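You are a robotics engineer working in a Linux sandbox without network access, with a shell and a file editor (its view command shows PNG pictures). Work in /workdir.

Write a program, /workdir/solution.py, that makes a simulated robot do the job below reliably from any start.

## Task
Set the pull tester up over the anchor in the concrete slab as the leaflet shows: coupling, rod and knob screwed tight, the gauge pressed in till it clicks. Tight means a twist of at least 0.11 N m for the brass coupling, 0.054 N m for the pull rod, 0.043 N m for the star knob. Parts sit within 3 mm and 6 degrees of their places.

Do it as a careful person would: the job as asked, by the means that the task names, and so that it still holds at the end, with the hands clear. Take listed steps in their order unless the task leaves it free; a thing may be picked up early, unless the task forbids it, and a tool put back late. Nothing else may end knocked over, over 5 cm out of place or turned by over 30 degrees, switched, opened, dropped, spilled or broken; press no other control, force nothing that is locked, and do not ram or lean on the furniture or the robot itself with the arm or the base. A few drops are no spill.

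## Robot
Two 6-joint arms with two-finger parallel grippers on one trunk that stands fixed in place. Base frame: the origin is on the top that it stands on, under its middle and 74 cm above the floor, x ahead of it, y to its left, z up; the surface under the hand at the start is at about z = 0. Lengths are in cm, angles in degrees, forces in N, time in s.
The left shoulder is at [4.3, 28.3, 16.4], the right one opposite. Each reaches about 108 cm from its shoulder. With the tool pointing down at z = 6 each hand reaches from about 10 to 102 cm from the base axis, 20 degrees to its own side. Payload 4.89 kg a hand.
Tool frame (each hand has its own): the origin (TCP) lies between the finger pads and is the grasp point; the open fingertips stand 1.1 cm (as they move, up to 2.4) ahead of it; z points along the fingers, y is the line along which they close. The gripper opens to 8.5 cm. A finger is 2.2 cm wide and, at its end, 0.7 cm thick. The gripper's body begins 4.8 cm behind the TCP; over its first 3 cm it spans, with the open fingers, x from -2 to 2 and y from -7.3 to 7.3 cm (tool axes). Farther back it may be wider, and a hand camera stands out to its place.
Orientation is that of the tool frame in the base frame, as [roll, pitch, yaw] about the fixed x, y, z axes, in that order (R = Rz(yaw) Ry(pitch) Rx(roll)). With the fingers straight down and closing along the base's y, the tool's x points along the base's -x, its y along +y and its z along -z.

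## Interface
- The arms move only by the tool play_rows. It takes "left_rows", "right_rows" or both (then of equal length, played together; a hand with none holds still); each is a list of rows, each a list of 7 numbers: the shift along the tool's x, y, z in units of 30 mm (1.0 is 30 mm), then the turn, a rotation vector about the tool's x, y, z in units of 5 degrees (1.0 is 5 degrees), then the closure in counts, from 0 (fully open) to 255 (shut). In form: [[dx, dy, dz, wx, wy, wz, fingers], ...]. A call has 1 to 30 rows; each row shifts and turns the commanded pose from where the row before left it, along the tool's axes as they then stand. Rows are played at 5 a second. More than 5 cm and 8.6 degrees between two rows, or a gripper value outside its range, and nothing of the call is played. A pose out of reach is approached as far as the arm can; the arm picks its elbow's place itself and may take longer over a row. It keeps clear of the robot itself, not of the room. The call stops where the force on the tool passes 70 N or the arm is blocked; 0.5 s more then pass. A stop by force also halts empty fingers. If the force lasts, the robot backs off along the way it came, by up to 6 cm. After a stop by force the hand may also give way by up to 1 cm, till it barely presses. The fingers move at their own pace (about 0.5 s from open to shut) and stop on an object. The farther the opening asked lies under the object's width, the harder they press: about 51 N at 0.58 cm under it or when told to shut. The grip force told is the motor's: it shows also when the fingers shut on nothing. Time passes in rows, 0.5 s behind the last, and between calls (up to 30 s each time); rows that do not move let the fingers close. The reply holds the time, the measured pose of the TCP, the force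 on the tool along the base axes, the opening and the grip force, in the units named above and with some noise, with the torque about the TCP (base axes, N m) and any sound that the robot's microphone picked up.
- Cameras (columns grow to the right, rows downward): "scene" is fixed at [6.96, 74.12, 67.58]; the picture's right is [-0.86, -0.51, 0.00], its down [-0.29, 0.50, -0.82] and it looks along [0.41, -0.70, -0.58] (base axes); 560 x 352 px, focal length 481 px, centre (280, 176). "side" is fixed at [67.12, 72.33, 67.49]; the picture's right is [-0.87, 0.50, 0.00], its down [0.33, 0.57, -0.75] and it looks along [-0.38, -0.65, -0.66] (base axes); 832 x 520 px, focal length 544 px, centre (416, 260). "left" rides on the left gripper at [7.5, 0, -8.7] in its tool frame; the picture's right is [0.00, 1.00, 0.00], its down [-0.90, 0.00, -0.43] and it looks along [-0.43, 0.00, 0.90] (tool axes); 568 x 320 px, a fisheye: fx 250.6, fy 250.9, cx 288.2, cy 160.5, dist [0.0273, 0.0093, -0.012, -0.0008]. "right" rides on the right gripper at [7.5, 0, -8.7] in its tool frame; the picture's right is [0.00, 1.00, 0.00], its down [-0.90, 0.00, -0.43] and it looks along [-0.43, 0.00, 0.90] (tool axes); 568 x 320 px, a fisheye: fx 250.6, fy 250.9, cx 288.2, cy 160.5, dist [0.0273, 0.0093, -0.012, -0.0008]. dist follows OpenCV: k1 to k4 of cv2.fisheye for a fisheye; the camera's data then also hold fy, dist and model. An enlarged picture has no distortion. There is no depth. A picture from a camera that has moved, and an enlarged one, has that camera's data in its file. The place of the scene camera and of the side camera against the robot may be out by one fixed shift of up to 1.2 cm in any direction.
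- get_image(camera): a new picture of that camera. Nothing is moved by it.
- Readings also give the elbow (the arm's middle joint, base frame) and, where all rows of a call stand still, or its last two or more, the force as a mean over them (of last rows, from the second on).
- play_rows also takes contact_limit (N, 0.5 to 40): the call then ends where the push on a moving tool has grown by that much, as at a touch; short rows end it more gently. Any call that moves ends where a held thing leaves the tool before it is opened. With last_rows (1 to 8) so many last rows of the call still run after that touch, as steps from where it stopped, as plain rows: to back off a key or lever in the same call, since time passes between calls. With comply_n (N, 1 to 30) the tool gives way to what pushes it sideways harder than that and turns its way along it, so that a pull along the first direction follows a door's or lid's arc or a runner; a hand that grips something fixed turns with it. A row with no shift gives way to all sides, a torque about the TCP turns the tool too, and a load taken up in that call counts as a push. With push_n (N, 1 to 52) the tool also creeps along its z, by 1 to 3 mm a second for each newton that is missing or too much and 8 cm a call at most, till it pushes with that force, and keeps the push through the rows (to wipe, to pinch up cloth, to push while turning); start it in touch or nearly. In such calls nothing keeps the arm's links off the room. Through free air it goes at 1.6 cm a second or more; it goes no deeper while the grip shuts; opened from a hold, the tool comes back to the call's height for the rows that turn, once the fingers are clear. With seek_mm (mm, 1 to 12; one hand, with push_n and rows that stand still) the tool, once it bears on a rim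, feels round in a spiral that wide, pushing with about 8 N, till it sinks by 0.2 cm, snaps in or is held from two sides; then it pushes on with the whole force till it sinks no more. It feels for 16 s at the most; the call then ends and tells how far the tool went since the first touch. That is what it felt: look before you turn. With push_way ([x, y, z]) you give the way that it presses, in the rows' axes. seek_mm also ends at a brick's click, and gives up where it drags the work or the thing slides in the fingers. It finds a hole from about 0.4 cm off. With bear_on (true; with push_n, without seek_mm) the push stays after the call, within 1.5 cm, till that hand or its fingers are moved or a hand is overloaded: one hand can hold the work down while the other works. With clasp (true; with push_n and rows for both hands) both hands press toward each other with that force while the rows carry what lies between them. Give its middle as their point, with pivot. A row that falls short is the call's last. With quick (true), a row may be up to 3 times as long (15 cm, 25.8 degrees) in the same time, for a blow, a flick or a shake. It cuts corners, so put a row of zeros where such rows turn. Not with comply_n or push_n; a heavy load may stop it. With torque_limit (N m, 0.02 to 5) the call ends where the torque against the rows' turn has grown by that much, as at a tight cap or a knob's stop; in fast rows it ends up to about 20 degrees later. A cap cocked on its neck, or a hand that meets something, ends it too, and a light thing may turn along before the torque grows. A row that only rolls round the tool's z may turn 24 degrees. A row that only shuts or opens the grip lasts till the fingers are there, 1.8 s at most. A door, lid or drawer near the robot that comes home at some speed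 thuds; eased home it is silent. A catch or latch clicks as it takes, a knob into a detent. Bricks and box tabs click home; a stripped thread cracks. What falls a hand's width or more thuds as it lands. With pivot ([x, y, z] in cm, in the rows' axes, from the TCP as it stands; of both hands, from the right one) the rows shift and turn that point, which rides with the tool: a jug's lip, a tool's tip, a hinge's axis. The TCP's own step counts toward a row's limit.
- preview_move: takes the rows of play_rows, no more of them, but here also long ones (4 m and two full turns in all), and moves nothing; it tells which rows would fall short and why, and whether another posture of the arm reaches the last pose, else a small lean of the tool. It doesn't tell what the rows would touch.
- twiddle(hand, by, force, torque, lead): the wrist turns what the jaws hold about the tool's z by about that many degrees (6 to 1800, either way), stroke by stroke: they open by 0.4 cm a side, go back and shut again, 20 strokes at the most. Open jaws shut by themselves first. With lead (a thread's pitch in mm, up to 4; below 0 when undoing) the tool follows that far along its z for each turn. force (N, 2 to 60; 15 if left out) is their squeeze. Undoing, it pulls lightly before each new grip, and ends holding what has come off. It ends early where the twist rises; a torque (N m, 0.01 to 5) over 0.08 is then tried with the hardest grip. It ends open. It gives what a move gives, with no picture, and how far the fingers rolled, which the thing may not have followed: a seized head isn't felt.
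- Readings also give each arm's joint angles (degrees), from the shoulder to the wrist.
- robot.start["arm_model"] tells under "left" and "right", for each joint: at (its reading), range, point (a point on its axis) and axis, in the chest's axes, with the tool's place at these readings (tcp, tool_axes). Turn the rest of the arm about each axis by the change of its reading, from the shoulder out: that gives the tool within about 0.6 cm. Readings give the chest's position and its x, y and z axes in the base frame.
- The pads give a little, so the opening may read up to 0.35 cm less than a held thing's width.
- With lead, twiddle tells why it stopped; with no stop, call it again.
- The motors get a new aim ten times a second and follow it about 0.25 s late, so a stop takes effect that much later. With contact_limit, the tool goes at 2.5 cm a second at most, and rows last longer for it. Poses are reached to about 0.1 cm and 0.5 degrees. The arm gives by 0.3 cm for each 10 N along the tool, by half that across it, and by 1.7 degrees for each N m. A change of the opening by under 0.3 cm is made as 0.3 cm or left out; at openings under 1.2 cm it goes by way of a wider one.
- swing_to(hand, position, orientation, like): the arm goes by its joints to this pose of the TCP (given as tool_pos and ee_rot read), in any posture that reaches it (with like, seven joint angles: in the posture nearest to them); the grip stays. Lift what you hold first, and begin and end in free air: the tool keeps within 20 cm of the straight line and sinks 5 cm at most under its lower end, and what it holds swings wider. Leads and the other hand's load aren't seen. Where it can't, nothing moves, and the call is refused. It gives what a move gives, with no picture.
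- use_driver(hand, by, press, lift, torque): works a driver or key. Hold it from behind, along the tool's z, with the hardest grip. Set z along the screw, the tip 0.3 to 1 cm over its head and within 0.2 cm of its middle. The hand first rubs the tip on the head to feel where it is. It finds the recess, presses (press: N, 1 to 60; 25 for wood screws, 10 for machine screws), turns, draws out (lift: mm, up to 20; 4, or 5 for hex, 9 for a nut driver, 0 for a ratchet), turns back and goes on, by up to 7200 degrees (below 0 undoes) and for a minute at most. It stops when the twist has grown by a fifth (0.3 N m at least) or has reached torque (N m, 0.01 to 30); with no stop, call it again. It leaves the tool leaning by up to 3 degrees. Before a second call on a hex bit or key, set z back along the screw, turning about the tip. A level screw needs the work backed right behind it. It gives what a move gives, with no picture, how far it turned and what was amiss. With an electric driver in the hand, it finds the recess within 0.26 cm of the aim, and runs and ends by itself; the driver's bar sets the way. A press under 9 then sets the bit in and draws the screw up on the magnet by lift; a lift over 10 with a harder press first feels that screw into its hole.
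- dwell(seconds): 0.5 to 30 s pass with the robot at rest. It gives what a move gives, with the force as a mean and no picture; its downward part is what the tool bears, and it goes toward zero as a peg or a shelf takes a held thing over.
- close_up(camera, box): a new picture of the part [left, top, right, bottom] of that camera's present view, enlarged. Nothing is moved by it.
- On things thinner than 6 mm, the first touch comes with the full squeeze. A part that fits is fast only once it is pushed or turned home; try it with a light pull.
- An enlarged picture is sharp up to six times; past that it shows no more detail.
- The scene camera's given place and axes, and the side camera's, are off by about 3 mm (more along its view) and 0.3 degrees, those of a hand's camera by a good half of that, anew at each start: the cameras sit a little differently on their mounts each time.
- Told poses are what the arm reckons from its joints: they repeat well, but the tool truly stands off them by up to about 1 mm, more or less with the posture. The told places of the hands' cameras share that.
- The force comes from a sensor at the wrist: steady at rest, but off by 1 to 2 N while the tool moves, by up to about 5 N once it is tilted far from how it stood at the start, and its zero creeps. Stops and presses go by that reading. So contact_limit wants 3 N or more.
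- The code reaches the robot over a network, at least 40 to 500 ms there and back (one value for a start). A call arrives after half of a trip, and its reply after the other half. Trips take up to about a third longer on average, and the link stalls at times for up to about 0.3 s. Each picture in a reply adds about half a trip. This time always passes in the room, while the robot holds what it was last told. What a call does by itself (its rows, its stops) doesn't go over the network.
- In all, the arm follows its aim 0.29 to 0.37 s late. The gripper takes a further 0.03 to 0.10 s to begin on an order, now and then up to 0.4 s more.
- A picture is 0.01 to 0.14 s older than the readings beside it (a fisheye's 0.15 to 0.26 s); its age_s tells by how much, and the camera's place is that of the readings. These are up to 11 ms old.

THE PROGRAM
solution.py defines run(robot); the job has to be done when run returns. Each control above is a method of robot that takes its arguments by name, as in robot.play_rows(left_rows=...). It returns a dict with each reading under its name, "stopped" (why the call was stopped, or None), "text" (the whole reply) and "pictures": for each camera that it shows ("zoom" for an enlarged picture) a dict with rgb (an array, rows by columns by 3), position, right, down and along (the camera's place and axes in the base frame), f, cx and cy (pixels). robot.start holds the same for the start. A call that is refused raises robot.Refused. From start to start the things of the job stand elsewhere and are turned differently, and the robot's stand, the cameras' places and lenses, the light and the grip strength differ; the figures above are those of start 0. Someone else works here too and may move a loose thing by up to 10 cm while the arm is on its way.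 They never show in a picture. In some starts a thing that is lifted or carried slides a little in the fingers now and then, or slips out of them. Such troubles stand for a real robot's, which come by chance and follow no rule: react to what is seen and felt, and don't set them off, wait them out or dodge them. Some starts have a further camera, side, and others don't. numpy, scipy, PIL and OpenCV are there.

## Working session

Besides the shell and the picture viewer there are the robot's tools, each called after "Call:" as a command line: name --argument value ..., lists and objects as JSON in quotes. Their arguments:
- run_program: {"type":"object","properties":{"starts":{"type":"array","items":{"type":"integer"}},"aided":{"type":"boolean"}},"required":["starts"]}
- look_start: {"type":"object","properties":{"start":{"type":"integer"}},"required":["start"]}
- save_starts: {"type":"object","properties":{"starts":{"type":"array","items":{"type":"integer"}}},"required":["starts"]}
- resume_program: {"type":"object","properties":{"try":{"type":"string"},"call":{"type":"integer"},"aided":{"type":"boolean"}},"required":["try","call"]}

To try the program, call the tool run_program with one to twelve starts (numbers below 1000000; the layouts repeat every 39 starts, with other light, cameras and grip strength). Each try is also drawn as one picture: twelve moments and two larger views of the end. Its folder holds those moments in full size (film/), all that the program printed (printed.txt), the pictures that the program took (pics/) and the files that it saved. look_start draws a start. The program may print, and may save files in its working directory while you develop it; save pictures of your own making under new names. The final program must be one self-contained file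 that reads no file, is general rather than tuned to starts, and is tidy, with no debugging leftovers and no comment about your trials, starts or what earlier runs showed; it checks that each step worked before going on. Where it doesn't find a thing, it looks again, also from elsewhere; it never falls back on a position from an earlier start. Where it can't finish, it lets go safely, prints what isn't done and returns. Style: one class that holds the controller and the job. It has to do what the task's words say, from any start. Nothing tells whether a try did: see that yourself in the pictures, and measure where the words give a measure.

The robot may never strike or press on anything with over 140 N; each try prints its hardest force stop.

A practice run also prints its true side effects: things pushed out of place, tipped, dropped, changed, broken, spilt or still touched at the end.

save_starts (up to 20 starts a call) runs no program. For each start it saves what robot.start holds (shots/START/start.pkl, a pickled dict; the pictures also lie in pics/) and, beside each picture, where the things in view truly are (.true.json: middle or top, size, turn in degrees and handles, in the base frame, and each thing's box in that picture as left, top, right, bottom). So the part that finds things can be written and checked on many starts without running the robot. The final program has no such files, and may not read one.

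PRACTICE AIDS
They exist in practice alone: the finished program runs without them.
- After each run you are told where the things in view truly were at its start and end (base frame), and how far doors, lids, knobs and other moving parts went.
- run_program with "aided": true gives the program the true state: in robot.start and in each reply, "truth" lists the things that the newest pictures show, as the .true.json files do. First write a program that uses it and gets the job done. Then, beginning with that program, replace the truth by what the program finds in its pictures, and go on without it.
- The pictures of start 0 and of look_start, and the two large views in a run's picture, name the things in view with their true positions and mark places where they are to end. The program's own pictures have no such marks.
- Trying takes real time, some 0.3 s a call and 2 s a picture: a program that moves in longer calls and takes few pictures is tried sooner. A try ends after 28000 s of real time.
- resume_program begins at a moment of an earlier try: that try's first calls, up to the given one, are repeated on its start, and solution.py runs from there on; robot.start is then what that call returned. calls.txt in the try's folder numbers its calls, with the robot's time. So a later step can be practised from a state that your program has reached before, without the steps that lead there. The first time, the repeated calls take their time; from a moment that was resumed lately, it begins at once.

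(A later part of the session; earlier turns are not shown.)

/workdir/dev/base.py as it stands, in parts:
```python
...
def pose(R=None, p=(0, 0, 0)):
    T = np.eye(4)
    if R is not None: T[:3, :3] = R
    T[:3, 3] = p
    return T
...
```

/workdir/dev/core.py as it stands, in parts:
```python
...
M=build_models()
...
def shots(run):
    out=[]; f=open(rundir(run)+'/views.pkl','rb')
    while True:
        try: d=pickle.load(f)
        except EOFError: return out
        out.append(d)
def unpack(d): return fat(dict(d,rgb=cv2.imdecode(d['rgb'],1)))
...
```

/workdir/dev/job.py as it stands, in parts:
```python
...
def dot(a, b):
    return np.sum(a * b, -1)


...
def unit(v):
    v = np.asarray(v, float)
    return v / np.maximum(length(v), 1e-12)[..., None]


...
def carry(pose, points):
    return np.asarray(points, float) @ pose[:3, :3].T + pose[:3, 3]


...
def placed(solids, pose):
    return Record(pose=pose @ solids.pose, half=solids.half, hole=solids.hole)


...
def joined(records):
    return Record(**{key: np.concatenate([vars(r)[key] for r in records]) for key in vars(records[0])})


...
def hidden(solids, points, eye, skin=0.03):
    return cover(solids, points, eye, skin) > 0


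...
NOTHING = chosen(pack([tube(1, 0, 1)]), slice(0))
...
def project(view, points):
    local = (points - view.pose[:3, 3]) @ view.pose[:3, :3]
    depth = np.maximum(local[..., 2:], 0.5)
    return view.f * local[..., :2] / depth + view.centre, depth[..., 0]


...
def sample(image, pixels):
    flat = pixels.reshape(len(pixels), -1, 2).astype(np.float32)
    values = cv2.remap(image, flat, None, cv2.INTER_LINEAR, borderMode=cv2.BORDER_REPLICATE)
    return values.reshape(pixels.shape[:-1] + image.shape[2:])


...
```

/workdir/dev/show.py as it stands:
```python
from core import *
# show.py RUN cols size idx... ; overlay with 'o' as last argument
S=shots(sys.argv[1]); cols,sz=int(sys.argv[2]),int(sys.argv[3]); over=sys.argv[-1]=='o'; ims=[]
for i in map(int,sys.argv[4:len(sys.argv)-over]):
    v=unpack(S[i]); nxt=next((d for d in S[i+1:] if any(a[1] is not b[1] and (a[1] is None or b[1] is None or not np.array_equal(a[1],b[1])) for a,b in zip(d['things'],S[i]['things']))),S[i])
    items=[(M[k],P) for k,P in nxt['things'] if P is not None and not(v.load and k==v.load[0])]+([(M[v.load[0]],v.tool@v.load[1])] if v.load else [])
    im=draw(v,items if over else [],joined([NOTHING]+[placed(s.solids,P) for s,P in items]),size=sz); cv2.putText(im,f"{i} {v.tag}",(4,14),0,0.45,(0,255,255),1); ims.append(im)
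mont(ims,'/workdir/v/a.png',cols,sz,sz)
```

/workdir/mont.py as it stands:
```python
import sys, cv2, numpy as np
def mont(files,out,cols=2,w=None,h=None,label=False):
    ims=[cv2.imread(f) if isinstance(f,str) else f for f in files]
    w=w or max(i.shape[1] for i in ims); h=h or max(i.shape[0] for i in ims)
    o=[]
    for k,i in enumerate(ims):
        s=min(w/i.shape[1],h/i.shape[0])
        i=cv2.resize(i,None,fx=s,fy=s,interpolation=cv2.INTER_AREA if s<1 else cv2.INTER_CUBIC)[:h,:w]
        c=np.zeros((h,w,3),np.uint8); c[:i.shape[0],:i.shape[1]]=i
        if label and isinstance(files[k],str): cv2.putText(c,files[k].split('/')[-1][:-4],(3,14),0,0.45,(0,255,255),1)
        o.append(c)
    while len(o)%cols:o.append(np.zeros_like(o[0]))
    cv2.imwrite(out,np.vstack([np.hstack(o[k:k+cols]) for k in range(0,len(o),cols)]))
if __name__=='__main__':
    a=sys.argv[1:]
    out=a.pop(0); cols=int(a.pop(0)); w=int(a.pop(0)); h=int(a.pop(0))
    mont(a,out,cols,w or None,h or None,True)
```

Call:
run_program --starts '[39,45,51,40,56,44]' --aided true

```text
start 39: the program ran to its end; ended at 2141 s after 760 calls; force stops 0; side effects: none; picture: runs/027_start39/film.png
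truly, at the start (base frame, cm): tester leg middle [47.9, 22.6, 3.2], turned 68.0 degrees; tester leg middle [48.2, 18.4, 3.2], turned 48.0 degrees; tester leg middle [46.5, 27.5, 3.2], turned -60.0 degrees; tester bridge middle [20.6, 20.2, 2.2], turned -144.0 degrees; load cell middle [22.9, -14.1, 1.9], turned -118.0 degrees; thrust bearing middle [8.8, -19.2, 0.6], turned -56.0 degrees; hardened washer middle [33.3, -32.6, 2.5], turned -90.0 degrees; brass coupling middle [26.6, -38.5, 1.7], turned 124.0 degrees; pull rod middle [40.3, -18.4, 7.1], turned -90.0 degrees; star knob middle [38.4, -39.5, 1.6], turned -1.0 degrees; force gauge middle [49.3, -2.9, 2.0], turned -27.0 degrees; pull tester leaflet middle [61.4, 27.6, 13.3], turned -92.0 degrees; leg and bridge holder middle [30.9, 27.3, 1.5], turned -78.0 degrees; gauge holder middle [32.5, -26.0, 1.4], turned -90.0 degrees
truly, at the end (base frame, cm): tester leg middle [37.4, 0.5, 10.2], turned 52.0 degrees; tester leg middle [29.3, 5.2, 10.2], turned 19.0 degrees; tester leg middle [29.3, -4.2, 10.2], turned -130.0 degrees; tester bridge middle [33.3, 0.6, 13.5], turned -90.0 degrees; load cell middle [32.0, -2.0, 16.0], turned -89.0 degrees; thrust bearing middle [32.0, 0.5, 18.1], turned -36.0 degrees; hardened washer middle [53.1, -9.0, 0.2], turned -38.0 degrees; brass coupling middle [32.0, 0.5, 8.5], turned -7.0 degrees; pull rod middle [32.0, 0.5, 14.5], turned -73.0 degrees; star knob middle [32.0, 0.5, 20.4], turned 150.0 degrees; force gauge middle [32.1, -6.2, 17.6], turned -1.0 degrees; gauge holder middle [32.5, -26.0, 1.4], turned -90.0 degrees
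Trying again: the rod met something over its place.
Trying again: the rod did not come up.
drop bridge [30.  2. 26.]
Trying again: the bridge slipped out of the fingers.
Trying again: the fingers missed the bridge.
Trying again: the fingers missed the bridge.
Trying again: the fingers missed the bridge.
drop cell [ 31. -10.  24.]
Trying again: the cell slipped out of the fingers.
drop washer [ 36. -26.  15.]
Trying again: the washer slipped out of the fingers.
Trying again: the washer slipped out of the fingers.
The pull tester is set up.

start 45: the program ran to its end; ended at 1548 s after 547 calls; force stops 0; side effects: none; picture: runs/027_start45/film.png
truly, at the start (base frame, cm): tester leg middle [30.2, 38.1, 3.2], turned -4.0 degrees; tester leg middle [44.6, -2.8, 3.2], turned -144.0 degrees; tester leg middle [34.9, 19.2, 3.2], turned 57.0 degrees; tester bridge middle [5.0, 15.1, 2.0], turned 158.0 degrees; load cell middle [15.9, -21.7, 2.8], turned -86.0 degrees; thrust bearing middle [4.4, -18.8, 0.6], turned -97.0 degrees; hardened washer middle [24.2, -32.6, 2.5], turned -86.0 degrees; brass coupling middle [34.4, -2.9, 1.7], turned 137.0 degrees; pull rod middle [30.3, -18.0, 7.1], turned -86.0 degrees; star knob middle [25.6, -39.8, 1.6], turned -75.0 degrees; force gauge middle [38.7, -18.1, 2.0], turned -179.0 degrees; pull tester leaflet middle [51.4, 26.5, 13.3], turned -90.0 degrees; gauge holder middle [23.0, -26.1, 1.4], turned -86.0 degrees
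truly, at the end (base frame, cm): tester leg middle [19.3, 5.2, 10.2], turned -76.0 degrees; tester leg middle [19.3, -4.2, 10.2], turned 176.0 degrees; tester leg middle [27.4, 0.5, 10.2], turned 25.0 degrees; tester bridge middle [23.4, 0.5, 13.5], turned -90.0 degrees; load cell middle [22.0, -2.0, 16.0], turned -90.0 degrees; thrust bearing middle [22.0, 0.5, 18.0], turned -68.0 degrees; hardened washer middle [22.0, 0.5, 18.7], turned -60.0 degrees; brass coupling middle [22.0, 0.5, 8.5], turned 70.0 degrees; pull rod middle [22.0, 0.5, 14.5], turned 121.0 degrees; star knob middle [22.0, 0.5, 20.4], turned 117.0 degrees; force gauge middle [22.0, -6.0, 17.8], turned 167.0 degrees; gauge holder middle [23.0, -26.1, 1.4], turned -86.0 degrees
drop coupling [24.  0. 15.]
Trying again: the coupling slipped out of the fingers.
Trying again: the coupling's thread did not catch.
drop bridge [13.  8. 23.]
Trying again: the bridge slipped out of the fingers.
drop gauge [28. -8. 23.]
Trying again: the gauge slipped out of the fingers.
The pull tester is set up.

start 51: the program ran to its end; ended at 1180 s after 448 calls; force stops 0; side effects: none; picture: runs/027_start51/film.png
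truly, at the start (base frame, cm): tester leg middle [42.2, 33.2, 3.2], turned -31.0 degrees; tester leg middle [22.2, 37.5, 3.2], turned -10.0 degrees; tester leg middle [49.7, -4.4, 3.2], turned 64.0 degrees; tester bridge middle [13.6, 14.9, 1.9], turned 104.0 degrees; load cell middle [19.4, -37.3, 1.4], turned -59.0 degrees; thrust bearing middle [14.6, -8.6, 0.6], turned 74.0 degrees; hardened washer middle [32.6, -30.8, 2.5], turned -88.0 degrees; brass coupling middle [45.8, -30.4, 1.7], turned 83.0 degrees; pull rod middle [39.0, -16.3, 7.1], turned -88.0 degrees; star knob middle [34.9, -42.0, 1.6], turned 113.0 degrees; force gauge middle [32.1, -16.9, 3.4], turned 97.0 degrees; pull tester leaflet middle [58.5, 25.4, 13.3], turned -90.0 degrees; gauge holder middle [31.5, -24.2, 1.4], turned -88.0 degrees
truly, at the end (base frame, cm): tester leg middle [29.3, -4.2, 10.2], turned -108.0 degrees; tester leg middle [29.3, 5.2, 10.2], turned 56.0 degrees; tester leg middle [37.4, 0.5, 10.2], turned 87.0 degrees; tester bridge middle [31.4, 1.7, 13.5], turned 30.0 degrees; load cell middle [55.7, 7.8, 2.2], turned 76.0 degrees; thrust bearing middle [14.6, -8.6, 0.6], turned 74.0 degrees; hardened washer middle [32.6, -30.8, 2.5], turned -88.0 degrees; brass coupling middle [32.0, 0.5, 8.5], turned -55.0 degrees; pull rod middle [32.0, 0.5, 14.5], turned 125.0 degrees; star knob middle [34.9, -42.0, 1.6], turned 113.0 degrees; force gauge middle [32.1, -16.9, 3.4], turned 97.0 degrees; leg and bridge holder middle [26.2, 22.5, 1.5], turned -79.0 degrees; pull tester leaflet middle [58.9, 26.2, 13.3], turned -90.0 degrees
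Trying again: the bridge is no longer where it was.
drop bridge [17. 16. 20.]
Trying again: the bridge slipped out of the fingers.
drop cell [33. -4. 24.]
Trying again: the cell slipped out of the fingers.
Trying again: the cell was not found.
Stopped: the cell was not found. Not fitted: cell, bearing, washer, knob, gauge.

start 40: the program ran to its end; ended at 1445 s after 522 calls; force stops 0; side effects: none; picture: runs/027_start40/film.png
truly, at the start (base frame, cm): tester leg middle [13.0, 7.0, 3.2], turned -115.0 degrees; tester leg middle [43.6, 41.1, 3.2], turned -167.0 degrees; tester leg middle [32.2, 20.9, 0.9], turned -179.0 degrees; tester bridge middle [27.0, 44.2, 2.0], turned -156.0 degrees; load cell middle [25.5, -7.8, 1.4], turned -23.0 degrees; thrust bearing middle [20.2, -34.8, 0.6], turned -70.0 degrees; hardened washer middle [33.3, -27.6, 2.5], turned -90.0 degrees; brass coupling middle [45.1, 2.7, 1.7], turned -156.0 degrees; pull rod middle [40.3, -13.4, 7.1], turned -90.0 degrees; star knob middle [22.9, -25.7, 3.0], turned -79.0 degrees; force gauge middle [48.9, -6.2, 2.0], turned 149.0 degrees; pull tester leaflet middle [60.6, 31.0, 13.3], turned -92.0 degrees; gauge holder middle [32.5, -21.0, 1.4], turned -90.0 degrees; leg and bridge holder middle [26.5, 33.2, 1.5], turned -98.0 degrees
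truly, at the end (base frame, cm): tester leg middle [29.3, 0.8, 10.2], turned -125.0 degrees; tester leg middle [29.3, 10.2, 10.2], turned 143.0 degrees; tester leg middle [37.4, 5.5, 10.2], turned 130.0 degrees; tester bridge middle [33.4, 5.5, 13.5], turned -90.0 degrees; load cell middle [32.0, 3.0, 16.0], turned -89.0 degrees; thrust bearing middle [32.0, 5.5, 18.0], turned 133.0 degrees; hardened washer middle [32.0, 5.5, 18.7], turned 53.0 degrees; brass coupling middle [32.0, 5.5, 8.5], turned 0.0 degrees; pull rod middle [32.0, 5.5, 14.5], turned 100.0 degrees; star knob middle [32.0, 5.5, 20.4], turned 135.0 degrees; force gauge middle [32.1, -1.0, 17.8], turned 123.0 degrees; gauge holder middle [32.4, -20.9, 1.4], turned -90.0 degrees
drop rod [36. -2. 22.]
Trying again: the rod slipped out of the fingers.
drop cell [27. -1. 23.]
Trying again: the cell slipped out of the fingers.
drop washer [ 35. -24.  13.]
Trying again: the washer slipped out of the fingers.
Trying again: the fingers missed the washer.
The pull tester is set up.

start 56: the program ran to its end; ended at 1862 s after 676 calls; force stops 0; side effects: none; picture: runs/027_start56/film.png
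truly, at the start (base frame, cm): tester leg middle [43.9, 31.7, 3.2], turned -172.0 degrees; tester leg middle [53.9, 5.8, 3.2], turned 111.0 degrees; tester leg middle [24.5, 11.8, 3.2], turned -17.0 degrees; tester bridge middle [22.0, 36.2, 2.0], turned 11.0 degrees; load cell middle [14.5, -22.9, 1.4], turned -119.0 degrees; thrust bearing middle [54.7, -11.2, 0.6], turned -99.0 degrees; hardened washer middle [30.7, -33.6, 2.5], turned -86.0 degrees; brass coupling middle [33.6, -42.4, 1.7], turned 54.0 degrees; pull rod middle [36.6, -18.9, 7.1], turned -86.0 degrees; star knob middle [24.5, -40.7, 1.9], turned 144.0 degrees; force gauge middle [30.0, -19.7, 3.4], turned -157.0 degrees; pull tester leaflet middle [61.2, 30.8, 13.3], turned -92.0 degrees; gauge holder middle [29.4, -27.0, 1.4], turned -86.0 degrees
truly, at the end (base frame, cm): tester leg middle [29.3, 5.2, 10.2], turned 138.0 degrees; tester leg middle [29.3, -4.2, 10.2], turned 26.0 degrees; tester leg middle [37.4, 0.5, 10.2], turned -63.0 degrees; tester bridge middle [31.3, 1.7, 13.5], turned 30.0 degrees; load cell middle [32.0, -2.0, 16.0], turned -90.0 degrees; thrust bearing middle [31.9, 0.5, 18.0], turned -71.0 degrees; hardened washer middle [31.9, 0.5, 18.7], turned -89.0 degrees; brass coupling middle [32.0, 0.5, 8.5], turned -48.0 degrees; pull rod middle [32.0, 0.5, 14.5], turned 147.0 degrees; star knob middle [32.0, 0.5, 20.4], turned -1.0 degrees; force gauge middle [32.0, -6.1, 17.8], turned -114.0 degrees; gauge holder middle [29.4, -27.1, 1.4], turned -86.0 degrees; leg and bridge holder middle [28.1, 26.1, 1.5], turned -82.0 degrees
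drop rod [ 36. -11.  20.]
Trying again: the rod slipped out of the fingers.
Trying again: the rod did not come up.
drop cell [ 27. -10.  21.]
Trying again: the cell slipped out of the fingers.
drop washer [ 36. -20.  20.]
Trying again: the washer slipped out of the fingers.
Trying again: the knob did not come up.
The pull tester is set up.

start 44: the program ran to its end; ended at 1522 s after 526 calls; force stops 0; side effects: none; picture: runs/027_start44/film.png
truly, at the start (base frame, cm): tester leg middle [44.8, -0.6, 3.2], turned 43.0 degrees; tester leg middle [32.7, 19.4, 1.1], turned 139.0 degrees; tester leg middle [41.5, 12.7, 3.2], turned -99.0 degrees; tester bridge middle [19.0, 31.9, 2.5], turned 85.0 degrees; load cell middle [28.5, -36.6, 1.4], turned -7.0 degrees; thrust bearing middle [16.5, -25.6, 2.0], turned 49.0 degrees; hardened washer middle [23.7, -25.4, 2.5], turned -99.0 degrees; brass coupling middle [38.6, -0.4, 1.7], turned -25.0 degrees; pull rod middle [32.9, -12.5, 7.1], turned -99.0 degrees; star knob middle [14.7, -12.8, 3.0], turned -45.0 degrees; force gauge middle [24.3, -16.1, 3.4], turned 29.0 degrees; gauge holder middle [24.0, -18.8, 1.4], turned -99.0 degrees
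truly, at the end (base frame, cm): tester leg middle [24.3, 0.8, 10.2], turned 57.0 degrees; tester leg middle [32.4, 5.5, 10.2], turned 140.0 degrees; tester leg middle [24.3, 10.2, 10.2], turned -65.0 degrees; tester bridge middle [26.3, 6.7, 13.5], turned 30.0 degrees; load cell middle [27.0, 2.9, 16.0], turned -91.0 degrees; thrust bearing middle [27.0, 5.5, 18.0], turned 80.0 degrees; hardened washer middle [32.5, -5.6, 0.2], turned 78.0 degrees; brass coupling middle [27.0, 5.5, 8.5], turned 106.0 degrees; pull rod middle [27.0, 5.5, 14.5], turned 96.0 degrees; star knob middle [14.7, -12.8, 3.0], turned -45.0 degrees; force gauge middle [24.3, -16.1, 3.4], turned 29.0 degrees; gauge holder middle [24.0, -18.8, 1.4], turned -99.0 degrees; leg and bridge holder middle [23.8, 28.7, 1.5], turned -79.0 degrees
drop rod [31. -1. 21.]
Trying again: the rod slipped out of the fingers.
drop cell [ 29. -31.  13.]
Trying again: the cell slipped out of the fingers.
Trying again: the cell slipped out of the fingers.
Trying again: the cell did not come up.
drop washer [28. -2. 24.]
Trying again: the washer slipped out of the fingers.
Trying again: no hand gets at the washer.
Trying again: no hand gets at the washer.
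Trying again: no hand gets at the washer.
Trying again: no hand gets at the washer.
Trying again: no hand gets at the washer.
Trying again: no hand gets at the washer.
Stopped: no hand gets at the washer. Not fitted: washer, knob, gauge.
```

```bash
cd /workdir; sed -n '/install washer/,/install gauge/p' runs/027_start39/log.txt | cut -c1-190; echo ------; sed -n '/install rod/,/install leg/p' runs/027_start39/log.txt | cut -c1-190 | head -50
```

```text
install washer t1711 #633
 examine washer v186+2 True <33.32 -32.64 2.26 t0 y-29> m0.89 
 plan washer @<32.01 0.52 18.52 t0 y0> 50  r cost0.4 lean0 g<0.00 0.00 2.10 t180 y-165> sp1.3 st5.0 lift[0.00 -0.00 6.50]  
 pick washer t1719 #637
  confirm washer v188+1 <33.31 -32.60 2.26 t0 y-29>  
 put right t1745 #646
  #648 r  p[36.29 -26.12 15.38] F[0.03 -0.26 0.48] w8.53  heard: thud
 put right !! the washer slipped out of the fingers
 recover  t1750 #649
 candidates washer  <33.12 -41.22 0.20 t8 y76>0.65  
 examine washer v192+2 True <33.05 -41.34 0.01 t0 y79> m0.77 
 plan washer @<32.01 0.52 18.52 t0 y0> 50  r cost2.8 lean0 g<0.00 0.00 2.40 t180 y90> sp1.3 st8.0 lift[0.00 0.00 8.00]  cpu7
 pick washer t1771 #661
  confirm washer v194+1 <33.04 -41.36 0.01 t0 y79>  
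  #668 r cont3 p[33.02 -41.28 2.31] F[0.30 0.40 1.00] w3.48 TOUCH 
 put right t1803 #671
  #672 r  p[31.91 0.50 26.23] F[-0.60 -0.10 0.50] w0.0 the held thing left the tool; the commanded pose is now the  heard: thud, thud
 put right !! the washer slipped out of the fingers
 recover  t1807 #672
 examine washer v195+2 True <32.11 0.47 18.37 t4 y178> m0.62 
install knob t1816 #678
 examine knob v197+2 True <38.42 -39.48 -0.03 t0 y179> m0.78 
 plan knob @<32.01 0.52 18.85 t0 y0> 50  r cost0.3 lean0 g<0.00 0.00 3.46 t180 y60> sp1.3 st6.5 lift[0.00 0.00 10.00]  
 pick knob t1824 #682
  confirm knob v199+1 <38.42 -39.48 -0.03 t0 y179>  
 put right t1844 #690
  check_grip right v200+1   <0.04 -0.01 3.18 t180 y60> 
  check_grip right v201+1   <0.04 -0.01 3.18 t179 y60> 
  #697 r cont5 p[32.00 0.53 22.98] F[0.30 0.20 0.20] w5.0 TOUCH 
 start_thread right  None  
 #703 r by1800 torq0.1 p[31.99 0.57 22.63] F[0.40 0.16 0.06] w7.4  
 #704 r by1800 torq0.1 p[32.03 0.57 22.39] F[-0.22 -0.41 -0.02] w7.45  
 #705 r by1800 torq0.1 p[31.99 0.58 22.44] F[0.32 -0.31 0.10] w7.45 the twist at the wrist rose to the torque asked for 
 examine knob v202+2 True <32.01 0.51 18.85 t0 y-150> m0.79 
install gauge t2037 #713
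------
install rod t345 #107
 examine rod v40+2 True <40.33 -18.40 1.78 t0 y4> m0.64 
 plan rod @<32.01 0.52 9.20 t0 y0> 50  r cost0.3 lean0 g<0.00 0.00 8.98 t180 y-165> sp1.3 st6.5 lift[0.00 0.00 6.50]  
 pick rod t353 #111
  confirm rod v42+1 <40.32 -18.39 1.78 t0 y4>  
 put right t379 #120
  check_grip right v43+1   <2.57 0.01 9.33 t161 y-164> 
  #123 r cont6 p[31.73 0.32 22.94] F[-0.60 1.80 3.70] w1.0 TOUCH 
 put right !! the rod met something over its place
 recover  t384 #123
 examine rod v44+2 False <32.01 0.52 9.20 t0 y0> m0.16<32.22 0.29 9.31 t0 y-2> 
 candidates rod  <22.04 7.32 10.41 t108 y-110>0.26  
 examine rod v49+2 False <22.04 7.32 10.41 t108 y-110> m0.28<35.63 11.82 -0.72 t34 y-170> 
 candidates rod  <22.70 9.09 6.85 t34 y154>0.26  
 examine rod v51+2 False <22.70 9.09 6.85 t34 y154> m0.17<23.27 -4.04 8.86 t102 y-150> 
 candidates rod  <10.52 14.20 0.32 t48 y-109>0.29  cpu6
 examine rod v68+2 True <10.59 14.33 1.12 t93 y-178> m0.58 
 plan rod @<32.01 0.52 9.20 t0 y0> 50  None  
 plan rod @<40.32 -18.35 1.80 t0 y0> 60  None  
 plan rod @<50.18 -17.00 1.12 t93 y180> 155  r cost4.1 lean90 g<-0.54 -2.03 7.78 t90 y75> sp0.8 st8.0 lift[0.00 0.00 8.00]  cpu6
 pick rod t485 #179
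  confirm rod v70+1 <10.60 14.30 1.12 t93 y-178>  
  #187 r cont25 p[11.26 6.45 7.41] F[0.70 0.90 0.40] w0.0 the held thing left the tool; the commanded pose is now the  
 pick rod !! the rod did not come up
 recover  t518 #187
 candidates rod  <9.96 12.58 0.96 t89 y-175>0.40  
 examine rod v74+2 True <9.95 12.56 1.09 t93 y-176> m0.63 
 plan rod @<32.01 0.52 9.20 t0 y0> 50  None  
 plan rod @<40.32 -18.35 1.80 t0 y0> 60  None  
 plan rod @<50.18 -17.00 1.12 t93 y180> 155  l cost7.6 lean110 g<-0.97 -1.68 6.54 t70 y60> sp0.8 st8.0 lift[0.00 0.00 10.00]  cpu16
 pick rod t546 #201
  confirm rod v76+1 <10.01 12.53 1.09 t93 y-176>  
 put left t592 #210
  check_grip left v77+1   <6.79 0.01 -0.37 t70 y-79> 
  check_grip left v78+1   <6.79 0.02 -0.37 t70 y-79> 
  #217 l cont5 p[56.23 -18.08 2.73] F[1.03 -0.71 4.60] w1.16 TOUCH 
 examine rod v79+2 True <53.35 -12.17 1.11 t93 y-147> m0.61 
 plan rod @<32.01 0.52 9.20 t0 y0> 50  None  
 plan rod @<40.32 -18.35 1.80 t0 y0> 60  r cost6.8 lean58 g<1.77 -1.02 8.46 t122 y-30> sp0.8 st10.0 lift[0.00 0.00 8.00]  cpu7
 pick rod t620 #225
  confirm rod v81+1 <53.33 -12.16 1.11 t93 y-147>  
 put right t654 #234
  check_grip right v82+1   <6.11 -0.02 6.19 t122 y-47> 
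  check_grip right v83+1   <6.11 -0.01 6.20 t122 y-47> 
  #241 r cont5 p[38.36 -17.77 10.25] F[-0.40 0.10 -1.60] w1.16 TOUCH 
 examine rod v84+2 True <40.31 -18.29 1.80 t0 y-44> m0.66 
 plan rod @<32.01 0.52 9.20 t0 y0> 50  l cost0.9 lean0 g<0.00 0.00 8.98 t180 y180> sp1.3 st6.5 lift[0.00 0.00 6.50]  
 pick rod t683 #249
  confirm rod v86+1 <40.30 -18.28 1.80 t0 y-44>  
 put left t708 #258
```

```bash
cd /workdir && sed -n '/install cell/,$p' runs/027_start51/log.txt | cut -c1-170; echo -----; sed -n '/install washer/,$p' runs/027_start44/log.txt | cut -c1-170 | head -24
```

```text
install cell t831 #280
 examine cell v82+2 True <18.11 -35.16 -0.03 t0 y-59> m0.73 
 plan cell @<31.99 0.54 14.62 t0 y-86> 50  l cost4.8 lean32 g<0.57 0.33 2.46 t148 y-150> sp1.3 st5.0 lift[1.93 -1.07 7.69]  cpu11
 pick cell t841 #284
  confirm cell v84+1 <18.07 -35.07 -0.03 t0 y-59>  
 put left t878 #293
 put left !! the cell slipped out of the fingers
 recover  t887 #297
 candidates cell  <38.16 -5.78 9.03 t80 y-177>0.17  
 candidates cell  <29.67 12.69 2.39 t87 y-1>0.19  
 candidates cell  <34.15 -64.68 3.50 t120 y4>0.27  cpu7
 examine cell v103+2 False <34.15 -64.68 3.50 t120 y4> m0.28<46.18 -62.58 4.34 t112 y178> m0.17<46.05 -59.85 3.35 t68 y177> 
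 candidates cell  <71.56 -12.28 1.63 t43 y-108>0.25  cpu11
 recover  t1017 #372
 candidates cell  <27.29 13.09 3.16 t106 y-3>0.23  
 candidates cell  <28.38 -12.68 3.26 t108 y-9>0.18  cpu7
 candidates cell  <17.07 -62.24 2.08 t59 y157>0.30  cpu9
 examine cell v138+2 False <17.07 -62.24 2.08 t59 y157> m0.22<5.33 -60.92 5.65 t77 y-12> cpu7
 examine cell v140+2 False <8.98 -63.27 4.10 t118 y-16> m0.17<4.51 -62.68 6.70 t119 y-42> cpu8
 candidates cell  <71.63 -41.57 1.68 t44 y-117>0.22  cpu11
 recover  t1180 #448
install cell !! the cell was not found
calls done; cpu 190
-----
install washer t1257 #472
 examine washer v126+2 True <23.68 -25.38 2.30 t0 y-7> m0.81 
 plan washer @<26.93 5.55 18.52 t0 y0> 50  l cost1.1 lean0 g<0.00 0.00 2.10 t180 y120> sp1.3 st5.0 lift[0.00 0.00 6.50]  
 pick washer t1267 #477
  confirm washer v128+1 <23.68 -25.35 2.30 t0 y-7>  
 put left t1282 #485
  #487 l  p[28.50 -2.21 24.48] F[0.08 -0.39 0.10] w8.48  heard: thud
 put left !! the washer slipped out of the fingers
 recover  t1288 #488
 candidates washer  <32.46 -5.58 0.44 t175 y-82>0.43  
 examine washer v132+2 True <32.45 -5.56 -0.06 t0 y-78> m0.72 
 plan washer @<26.93 5.55 18.52 t0 y0> 50  None  cpu19
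 plan washer @<23.72 -25.31 2.30 t0 y-9> 60  None  cpu24
 plan washer @<45.85 5.50 1.50 t90 y0> 155  None  cpu24
 plan washer @<46.00 5.50 0.00 t0 y0> 180  None  cpu24
 recover  t1314 #502
 examine washer v134+2 True <32.45 -5.58 -0.02 t0 y-80> m0.73 
 plan washer @<26.93 5.55 18.52 t0 y0> 50  None  cpu19
 plan washer @<23.72 -25.31 2.30 t0 y-9> 60  None  cpu25
 plan washer @<45.85 5.50 1.50 t90 y0> 155  None  cpu22
 plan washer @<46.00 5.50 0.00 t0 y0> 180  None  cpu21
 recover  t1349 #506
 examine washer v136+2 True <32.46 -5.59 -0.02 t0 y-143> m0.74 
 plan washer @<26.93 5.55 18.52 t0 y0> 50  None  cpu19
```

```bash
cd /workdir && python dev/show.py 027_start39 4 400 184 185 195 196 && cp v/a.png v/b1.png && python dev/show.py 027_start40 4 400 $(grep "examine washer" runs/027_start40/log.txt | tail -1 | sed 's/.* v\([0-9]*\)+.*/\1/' | awk '{print $1, $1+1}') && cp v/a.png v/b2.png && python dev/show.py 027_start44 4 400 132 133 && cp v/a.png v/b3.png && python - <<'E'
import cv2,numpy as np
a,b,c=[cv2.imread(f'/workdir/v/b{i}.png') for i in (1,2,3)]
cv2.imwrite('/workdir/v/a.png',np.vstack([a[:,:1600],np.hstack([b[:,:800],c[:,:800]])]))
E
```

```text
(no output)
```

View /workdir/v/a.png

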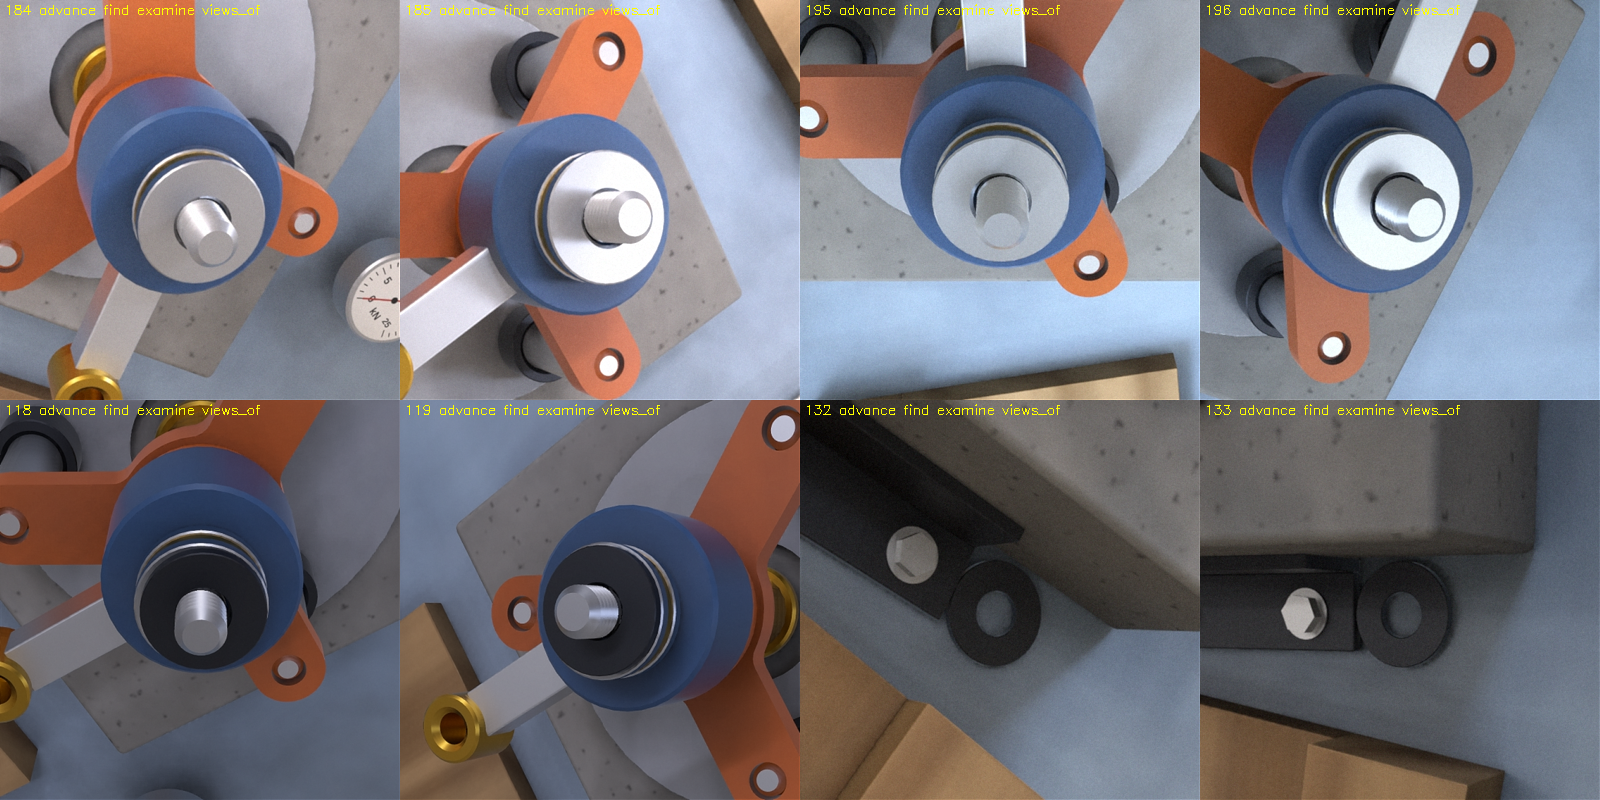

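View /workdir/runs/027_start51/film.png

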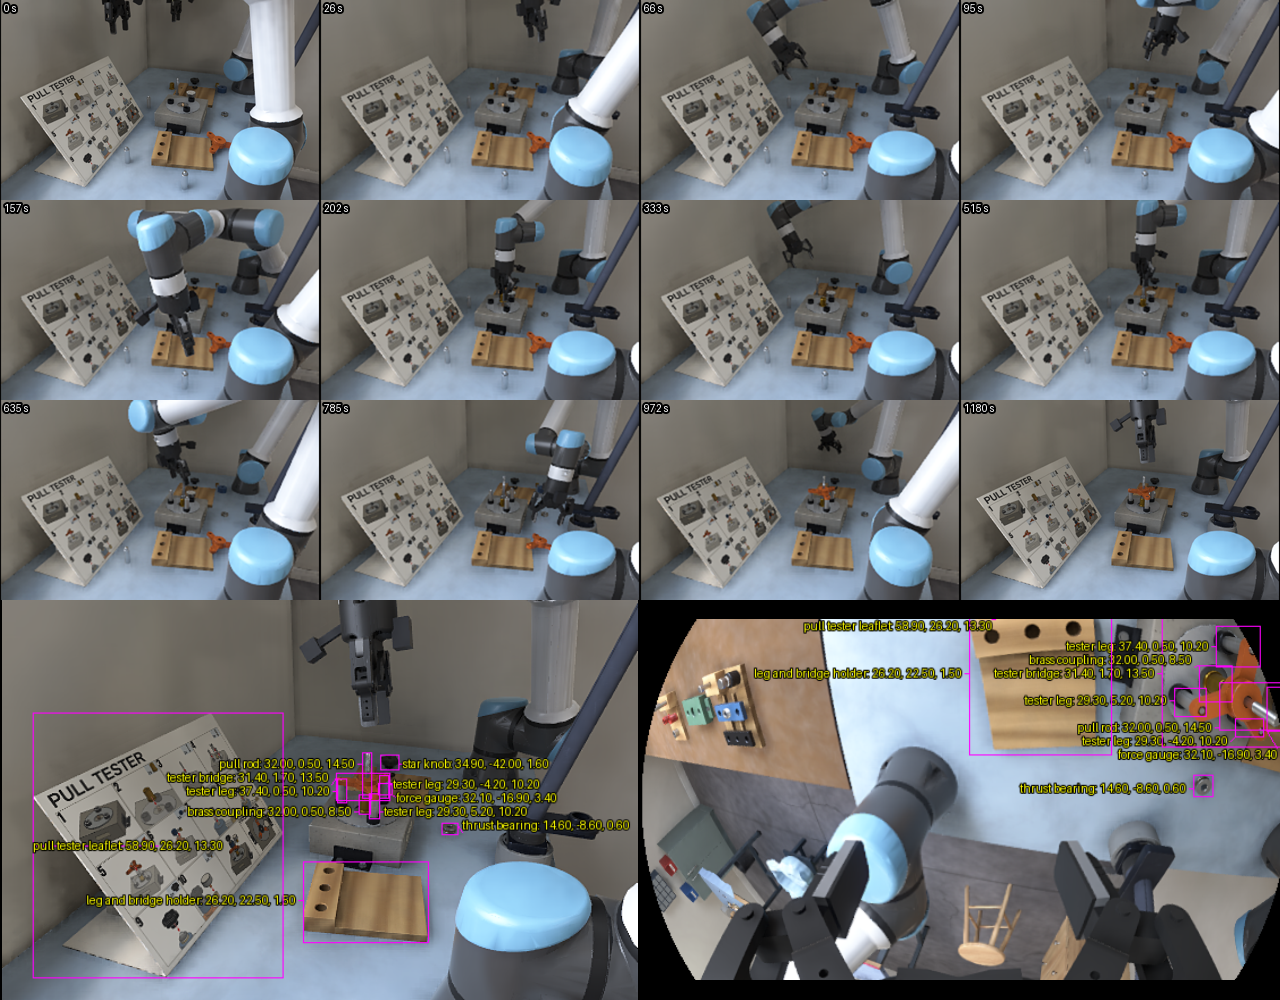

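```bash
cd /workdir && cat > dev/t23.py <<'E'
from core import *
def tone(shape,P,v,world):
    f=shape.faces; pts=carry(P,f.at); eye=v.pose[:3,3]
    ok=(dot(f.normal@P[:3,:3].T,unit(eye-pts))>0.3)&~hidden(joined([world,v.blockers,placed(shape.solids,P)]),pts,eye)
    if not ok.any(): return np.nan
    L=v.light.mean(-1)
    return np.median(sample(v.light,project(v,pts[ok])[0]).mean(-1))/np.median(L)
R={}
for run in sorted(glob.glob('/workdir/runs/02[1-7]*')):
    r=run.split('/')[-1]
    if not os.path.exists(run+'/views.pkl'): continue
    S=shots(r)
    for l in open(run+'/log.txt'):
        for k in ('washer','bearing'):
          if f'examine {k} v' in l and 'True' in l:
            a,n=map(int,l.split(' v')[1].split()[0].split('+'))
            if a+n>=len(S): continue
            T=dict(S[a+n]['things']); P=T[k]
            if P is None: continue
            world=joined([NOTHING]+[placed(M[kk].solids,PP) for kk,PP in S[a+n]['things'] if PP is not None and kk!=k])
            t=[tone(M[k],P,unpack(S[i]),world) for i in range(a,a+n)]
            R.setdefault((k,'seat' if P[2,3]>15 else 'else'),[]).append((round(float(np.nanmean(t)),2),np.round(t,2).tolist(),r,a))
for k,v in R.items():
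    v.sort(); print(k,len(v),'low',v[:3],'\n   high',v[-4:])
E
python dev/t23.py; grep -B3 -A1 "did not come up" runs/027_start{56,44}/log.txt | cut -c1-170; grep -B2 "missed the" runs/027_start{39,40}/log.txt | cut -c1-170
```

```text
('bearing', 'else') 39 low [(0.84, [0.8399999737739563], '022_start8', 95), (0.84, [0.8500000238418579, 0.8299999833106995], '021_start8', 89), (0.88, [0.9200000166893005, 0.8500000238418579], '021_start8', 87)] 
   high [(1.24, [1.1299999952316284, 1.340000033378601], '021_start7', 82), (1.31, [1.3799999952316284, 1.25], '023_start54', 80), (1.33, [1.4900000095367432, 1.1799999475479126], '027_start44', 119), (1.39, [1.1100000143051147, 1.6699999570846558], '026_start42', 96)]
('bearing', 'seat') 32 low [(1.01, [0.9800000190734863, 1.0399999618530273], '023_start43', 87), (1.01, [1.0, 1.0199999809265137], '026_start58', 106), (1.03, [1.059999942779541, 1.0], '023_start47', 88)] 
   high [(1.22, [1.1399999856948853, 1.309999942779541], '023_start17', 85), (1.23, [1.059999942779541, 1.409999966621399], '027_start45', 109), (1.26, [1.4800000190734863, 1.0499999523162842], '027_start40', 102), (1.28, [1.1200000047683716, 1.440000057220459], '026_start42', 101)]
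('washer', 'else') 43 low [(0.66, [0.6200000047683716, 0.699999988079071], '027_start39', 192), (0.66, [0.6499999761581421, 0.6800000071525574], '023_start16', 90), (0.66, [0.6499999761581421, 0.6800000071525574], '023_start47', 90)] 
   high [(0.78, [0.8100000023841858, 0.7599999904632568], '023_start41', 97), (0.8, [0.800000011920929, 0.7900000214576721], '022_start11', 103), (0.8, [0.8299999833106995, 0.7799999713897705], '027_start40', 104), (0.81, [0.8299999833106995, 0.7900000214576721], '027_start56', 115)]
('washer', 'seat') 31 low [(0.65, [0.6600000262260437, 0.6299999952316284], '021_start11', 96), (0.66, [0.6100000143051147, 0.7200000286102295], '023_start43', 94), (0.66, [0.6499999761581421, 0.6700000166893005], '027_start45', 116)] 
   high [(0.75, [0.699999988079071, 0.8100000023841858], '023_start12', 92), (0.76, [0.6700000166893005, 0.8600000143051147], '026_start56', 141), (0.77, [0.6899999976158142, 0.8500000238418579], '021_start0', 88), (1.19, [1.0499999523162842, 1.3300000429153442], '027_start39', 195)]
runs/027_start56/log.txt- pick rod t375 #130
runs/027_start56/log.txt-  confirm rod v46+1 <41.00 -10.80 1.11 t93 y-90>  
runs/027_start56/log.txt-  #137 r cont15 p[49.56 -10.91 5.26] F[-1.00 -0.10 -0.60] w0.0 the held thing left the tool; the commanded pose is now the  
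runs/027_start56/log.txt: pick rod !! the rod did not come up
runs/027_start56/log.txt- recover  t398 #137
--
runs/027_start56/log.txt- pick knob t1329 #505
runs/027_start56/log.txt-  confirm knob v135+1 <53.54 -1.98 -0.04 t0 y-134>  
runs/027_start56/log.txt-  #514 l cont25 p[53.57 -1.90 9.54] F[0.10 -1.20 0.60] w0.0 the held thing left the tool; the commanded pose is now the  
runs/027_start56/log.txt: pick knob !! the knob did not come up
runs/027_start56/log.txt- recover  t1351 #514
--
runs/027_start44/log.txt- pick cell t1089 #397
runs/027_start44/log.txt-  confirm cell v108+1 <49.94 -19.50 2.35 t90 y90>  
runs/027_start44/log.txt-  #405 l cont15 p[47.21 -19.99 6.29] F[1.20 0.30 -1.20] w0.0 the held thing left the tool; the commanded pose is now the  
runs/027_start44/log.txt: pick cell !! the cell did not come up
runs/027_start44/log.txt- recover  t1114 #405
runs/027_start39/log.txt- pick bridge t1187 #426
runs/027_start39/log.txt-  confirm bridge v137+1 <17.32 25.57 1.22 t1 y63>  
runs/027_start39/log.txt: pick bridge !! the fingers missed the bridge
--
runs/027_start39/log.txt- pick bridge t1246 #453
runs/027_start39/log.txt-  confirm bridge v145+1 <17.77 24.46 1.28 t2 y65>  
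runs/027_start39/log.txt: pick bridge !! the fingers missed the bridge
--
runs/027_start39/log.txt- pick bridge t1288 #468
runs/027_start39/log.txt-  confirm bridge v148+1 <17.62 24.48 1.28 t0 y-53>  
runs/027_start39/log.txt: pick bridge !! the fingers missed the bridge
--
runs/027_start40/log.txt-  confirm washer v112+1 <34.94 -26.09 1.91 t17 y164>  
runs/027_start40/log.txt-  #416 r cont3 p[34.92 -25.90 4.04] F[-0.40 -0.70 -0.80] w3.44 TOUCH 
runs/027_start40/log.txt: pick washer !! the fingers missed the washer
```

```bash
cd /workdir && for d in runs/02[1-7]_*; do [ -f $d/log.txt ] && echo "$(basename $d) picks $(grep -c '^ pick.* t[0-9]' $d/log.txt) left $(grep -c 'left the tool' $d/log.txt) met $(grep -c 'met something' $d/log.txt)"; done | awk '$5>0||$7>0' ; sed -n '/install bridge/,/install cell/p' runs/027_start39/log.txt | cut -c1-150 | grep -v "None" | head -70
```

```text
022_start6 picks 12 left 1 met 0
022_start8 picks 19 left 2 met 0
023_start16 picks 12 left 0 met 1
026_start56 picks 22 left 1 met 1
026_start57 picks 17 left 1 met 0
026_start58 picks 20 left 1 met 0
027_start39 picks 23 left 2 met 1
027_start44 picks 16 left 2 met 0
027_start56 picks 22 left 2 met 0
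install bridge t1061 #364
 examine bridge v112+2 True <19.95 21.31 1.01 t9 y-54> m0.63 
 plan bridge @<32.01 0.52 12.45 t0 y0> 50  r cost1.9 lean0 g<0.00 0.00 3.35 t180 y-45> sp1.3 st6.5 lift[0.00 0.00 10.00]  
 pick bridge t1070 #368
  confirm bridge v114+1 <19.95 21.35 1.01 t9 y-54>  
 put right t1098 #377
 put right !! the bridge slipped out of the fingers
 recover  t1105 #380
 examine bridge v115+2 False <32.01 0.52 12.45 t0 y0> m0.34<23.77 3.57 10.15 t124 y107> 
 candidates bridge  <21.96 21.06 6.03 t70 y-53>0.18  
 candidates bridge  <20.39 22.15 6.46 t97 y-75>0.21  
 candidates bridge  <17.34 25.55 1.40 t0 y63>0.44  cpu7
 examine bridge v135+2 True <17.29 25.54 1.22 t1 y63> m0.50 
 plan bridge @<32.01 0.52 12.45 t0 y0> 50  r cost2.7 lean0 g<0.00 0.00 3.35 t180 y135> sp1.3 st5.0 lift[0.00 0.00 8.00]  cpu8
 pick bridge t1187 #426
  confirm bridge v137+1 <17.32 25.57 1.22 t1 y63>  
 pick bridge !! the fingers missed the bridge
 recover  t1212 #434
 examine bridge v138+2 False <17.32 25.57 1.22 t1 y63> m0.41<17.73 24.42 1.36 t0 y65> 
 candidates bridge  <17.76 24.45 1.40 t0 y65>0.47  
 examine bridge v143+2 True <17.74 24.46 1.28 t2 y65> m0.50 
 plan bridge @<32.01 0.52 12.45 t0 y0> 50  l cost3.0 lean20 g<-0.33 -0.58 3.38 t160 y60> sp1.3 st6.5 lift[0.00 0.00 8.00]  
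 pick bridge t1246 #453
  confirm bridge v145+1 <17.77 24.46 1.28 t2 y65>  
 pick bridge !! the fingers missed the bridge
 recover  t1276 #461
 examine bridge v146+2 True <17.60 24.51 1.28 t0 y-53> m0.50 
 plan bridge @<32.01 0.52 12.45 t0 y0> 50  l cost3.7 lean20 g<0.64 0.17 3.38 t160 y15> sp1.3 st5.0 lift[0.00 0.00 8.00]  
 pick bridge t1288 #468
  confirm bridge v148+1 <17.62 24.48 1.28 t0 y-53>  
 pick bridge !! the fingers missed the bridge
 recover  t1312 #475
 examine bridge v149+2 True <17.36 24.25 2.21 t180 y67> m0.54 
 plan bridge @<58.00 -17.00 2.20 t180 y180> 180  l cost9.2 lean155 g<-2.03 -3.52 -0.86 t25 y60> sp1.3 st8.0 lift[4.19 0.55 9.06]  
 pick bridge t1322 #482
  confirm bridge v151+1 <17.39 24.22 2.21 t180 y67>  
 put left t1363 #491
  check_grip left v152+1   <4.03 0.01 -0.98 t26 y-62> 
  check_grip left v153+1   <4.04 0.02 -0.97 t26 y-62> 
  #499 l cont5 p[60.02 -13.50 3.09] F[-0.30 0.80 1.70] w2.27 TOUCH 
 examine bridge v154+2 True <58.03 -17.00 2.20 t180 y-60> m0.53 
 plan bridge @<56.95 -17.00 3.65 t72 y80> 155  r cost12.3 lean130 g<-3.10 5.36 -0.75 t50 y-60> sp1.3 st12.0 lift[0.00 0.00 8.00]  cpu18
 pick bridge t1396 #507
  confirm bridge v156+1 <58.02 -16.95 2.20 t180 y-60>  
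 put right t1443 #516
  check_grip right v157+1   <3.44 0.03 5.25 t50 y70> 
  check_grip right v158+1   <3.44 0.05 5.25 t50 y70> 
  #523 r cont5 p[58.06 -20.70 9.37] F[1.80 6.10 -4.20] w2.32 TOUCH 
 examine bridge v159+2 True <58.07 -21.09 0.03 t0 y-90> m0.63 
 plan bridge @<32.01 0.52 12.45 t0 y0> 50  r cost1.6 lean0 g<0.00 0.00 3.35 t180 y-105> sp1.3 st6.5 lift[0.00 0.00 8.00]  
 pick bridge t1473 #531
  confirm bridge v161+1 <58.06 -21.10 0.03 t0 y-90>  
 put right t1499 #539
  check_grip right v162+1   <0.06 -0.00 3.96 t180 y-105> 
  check_grip right v163+1   <0.06 -0.00 3.96 t180 y-105> 
  #547 r cont5 p[31.98 0.58 16.36] F[0.00 -0.40 -0.40] w4.24 TOUCH 
 examine bridge v164+2 True <31.96 0.52 12.40 t0 y0> m0.65 
install cell t1533 #555
```

```bash
cd /workdir && python dev/show.py 027_start39 3 520 154 155 135 o && cp v/a.png v/b1.png && python dev/show.py 027_start39 3 520 154 155 135 && python - <<'E'
import cv2,numpy as np
cv2.imwrite('/workdir/v/a.png',np.vstack([cv2.imread('/workdir/v/a.png'),cv2.imread('/workdir/v/b1.png')]))
E
```

```text
(no output)
```

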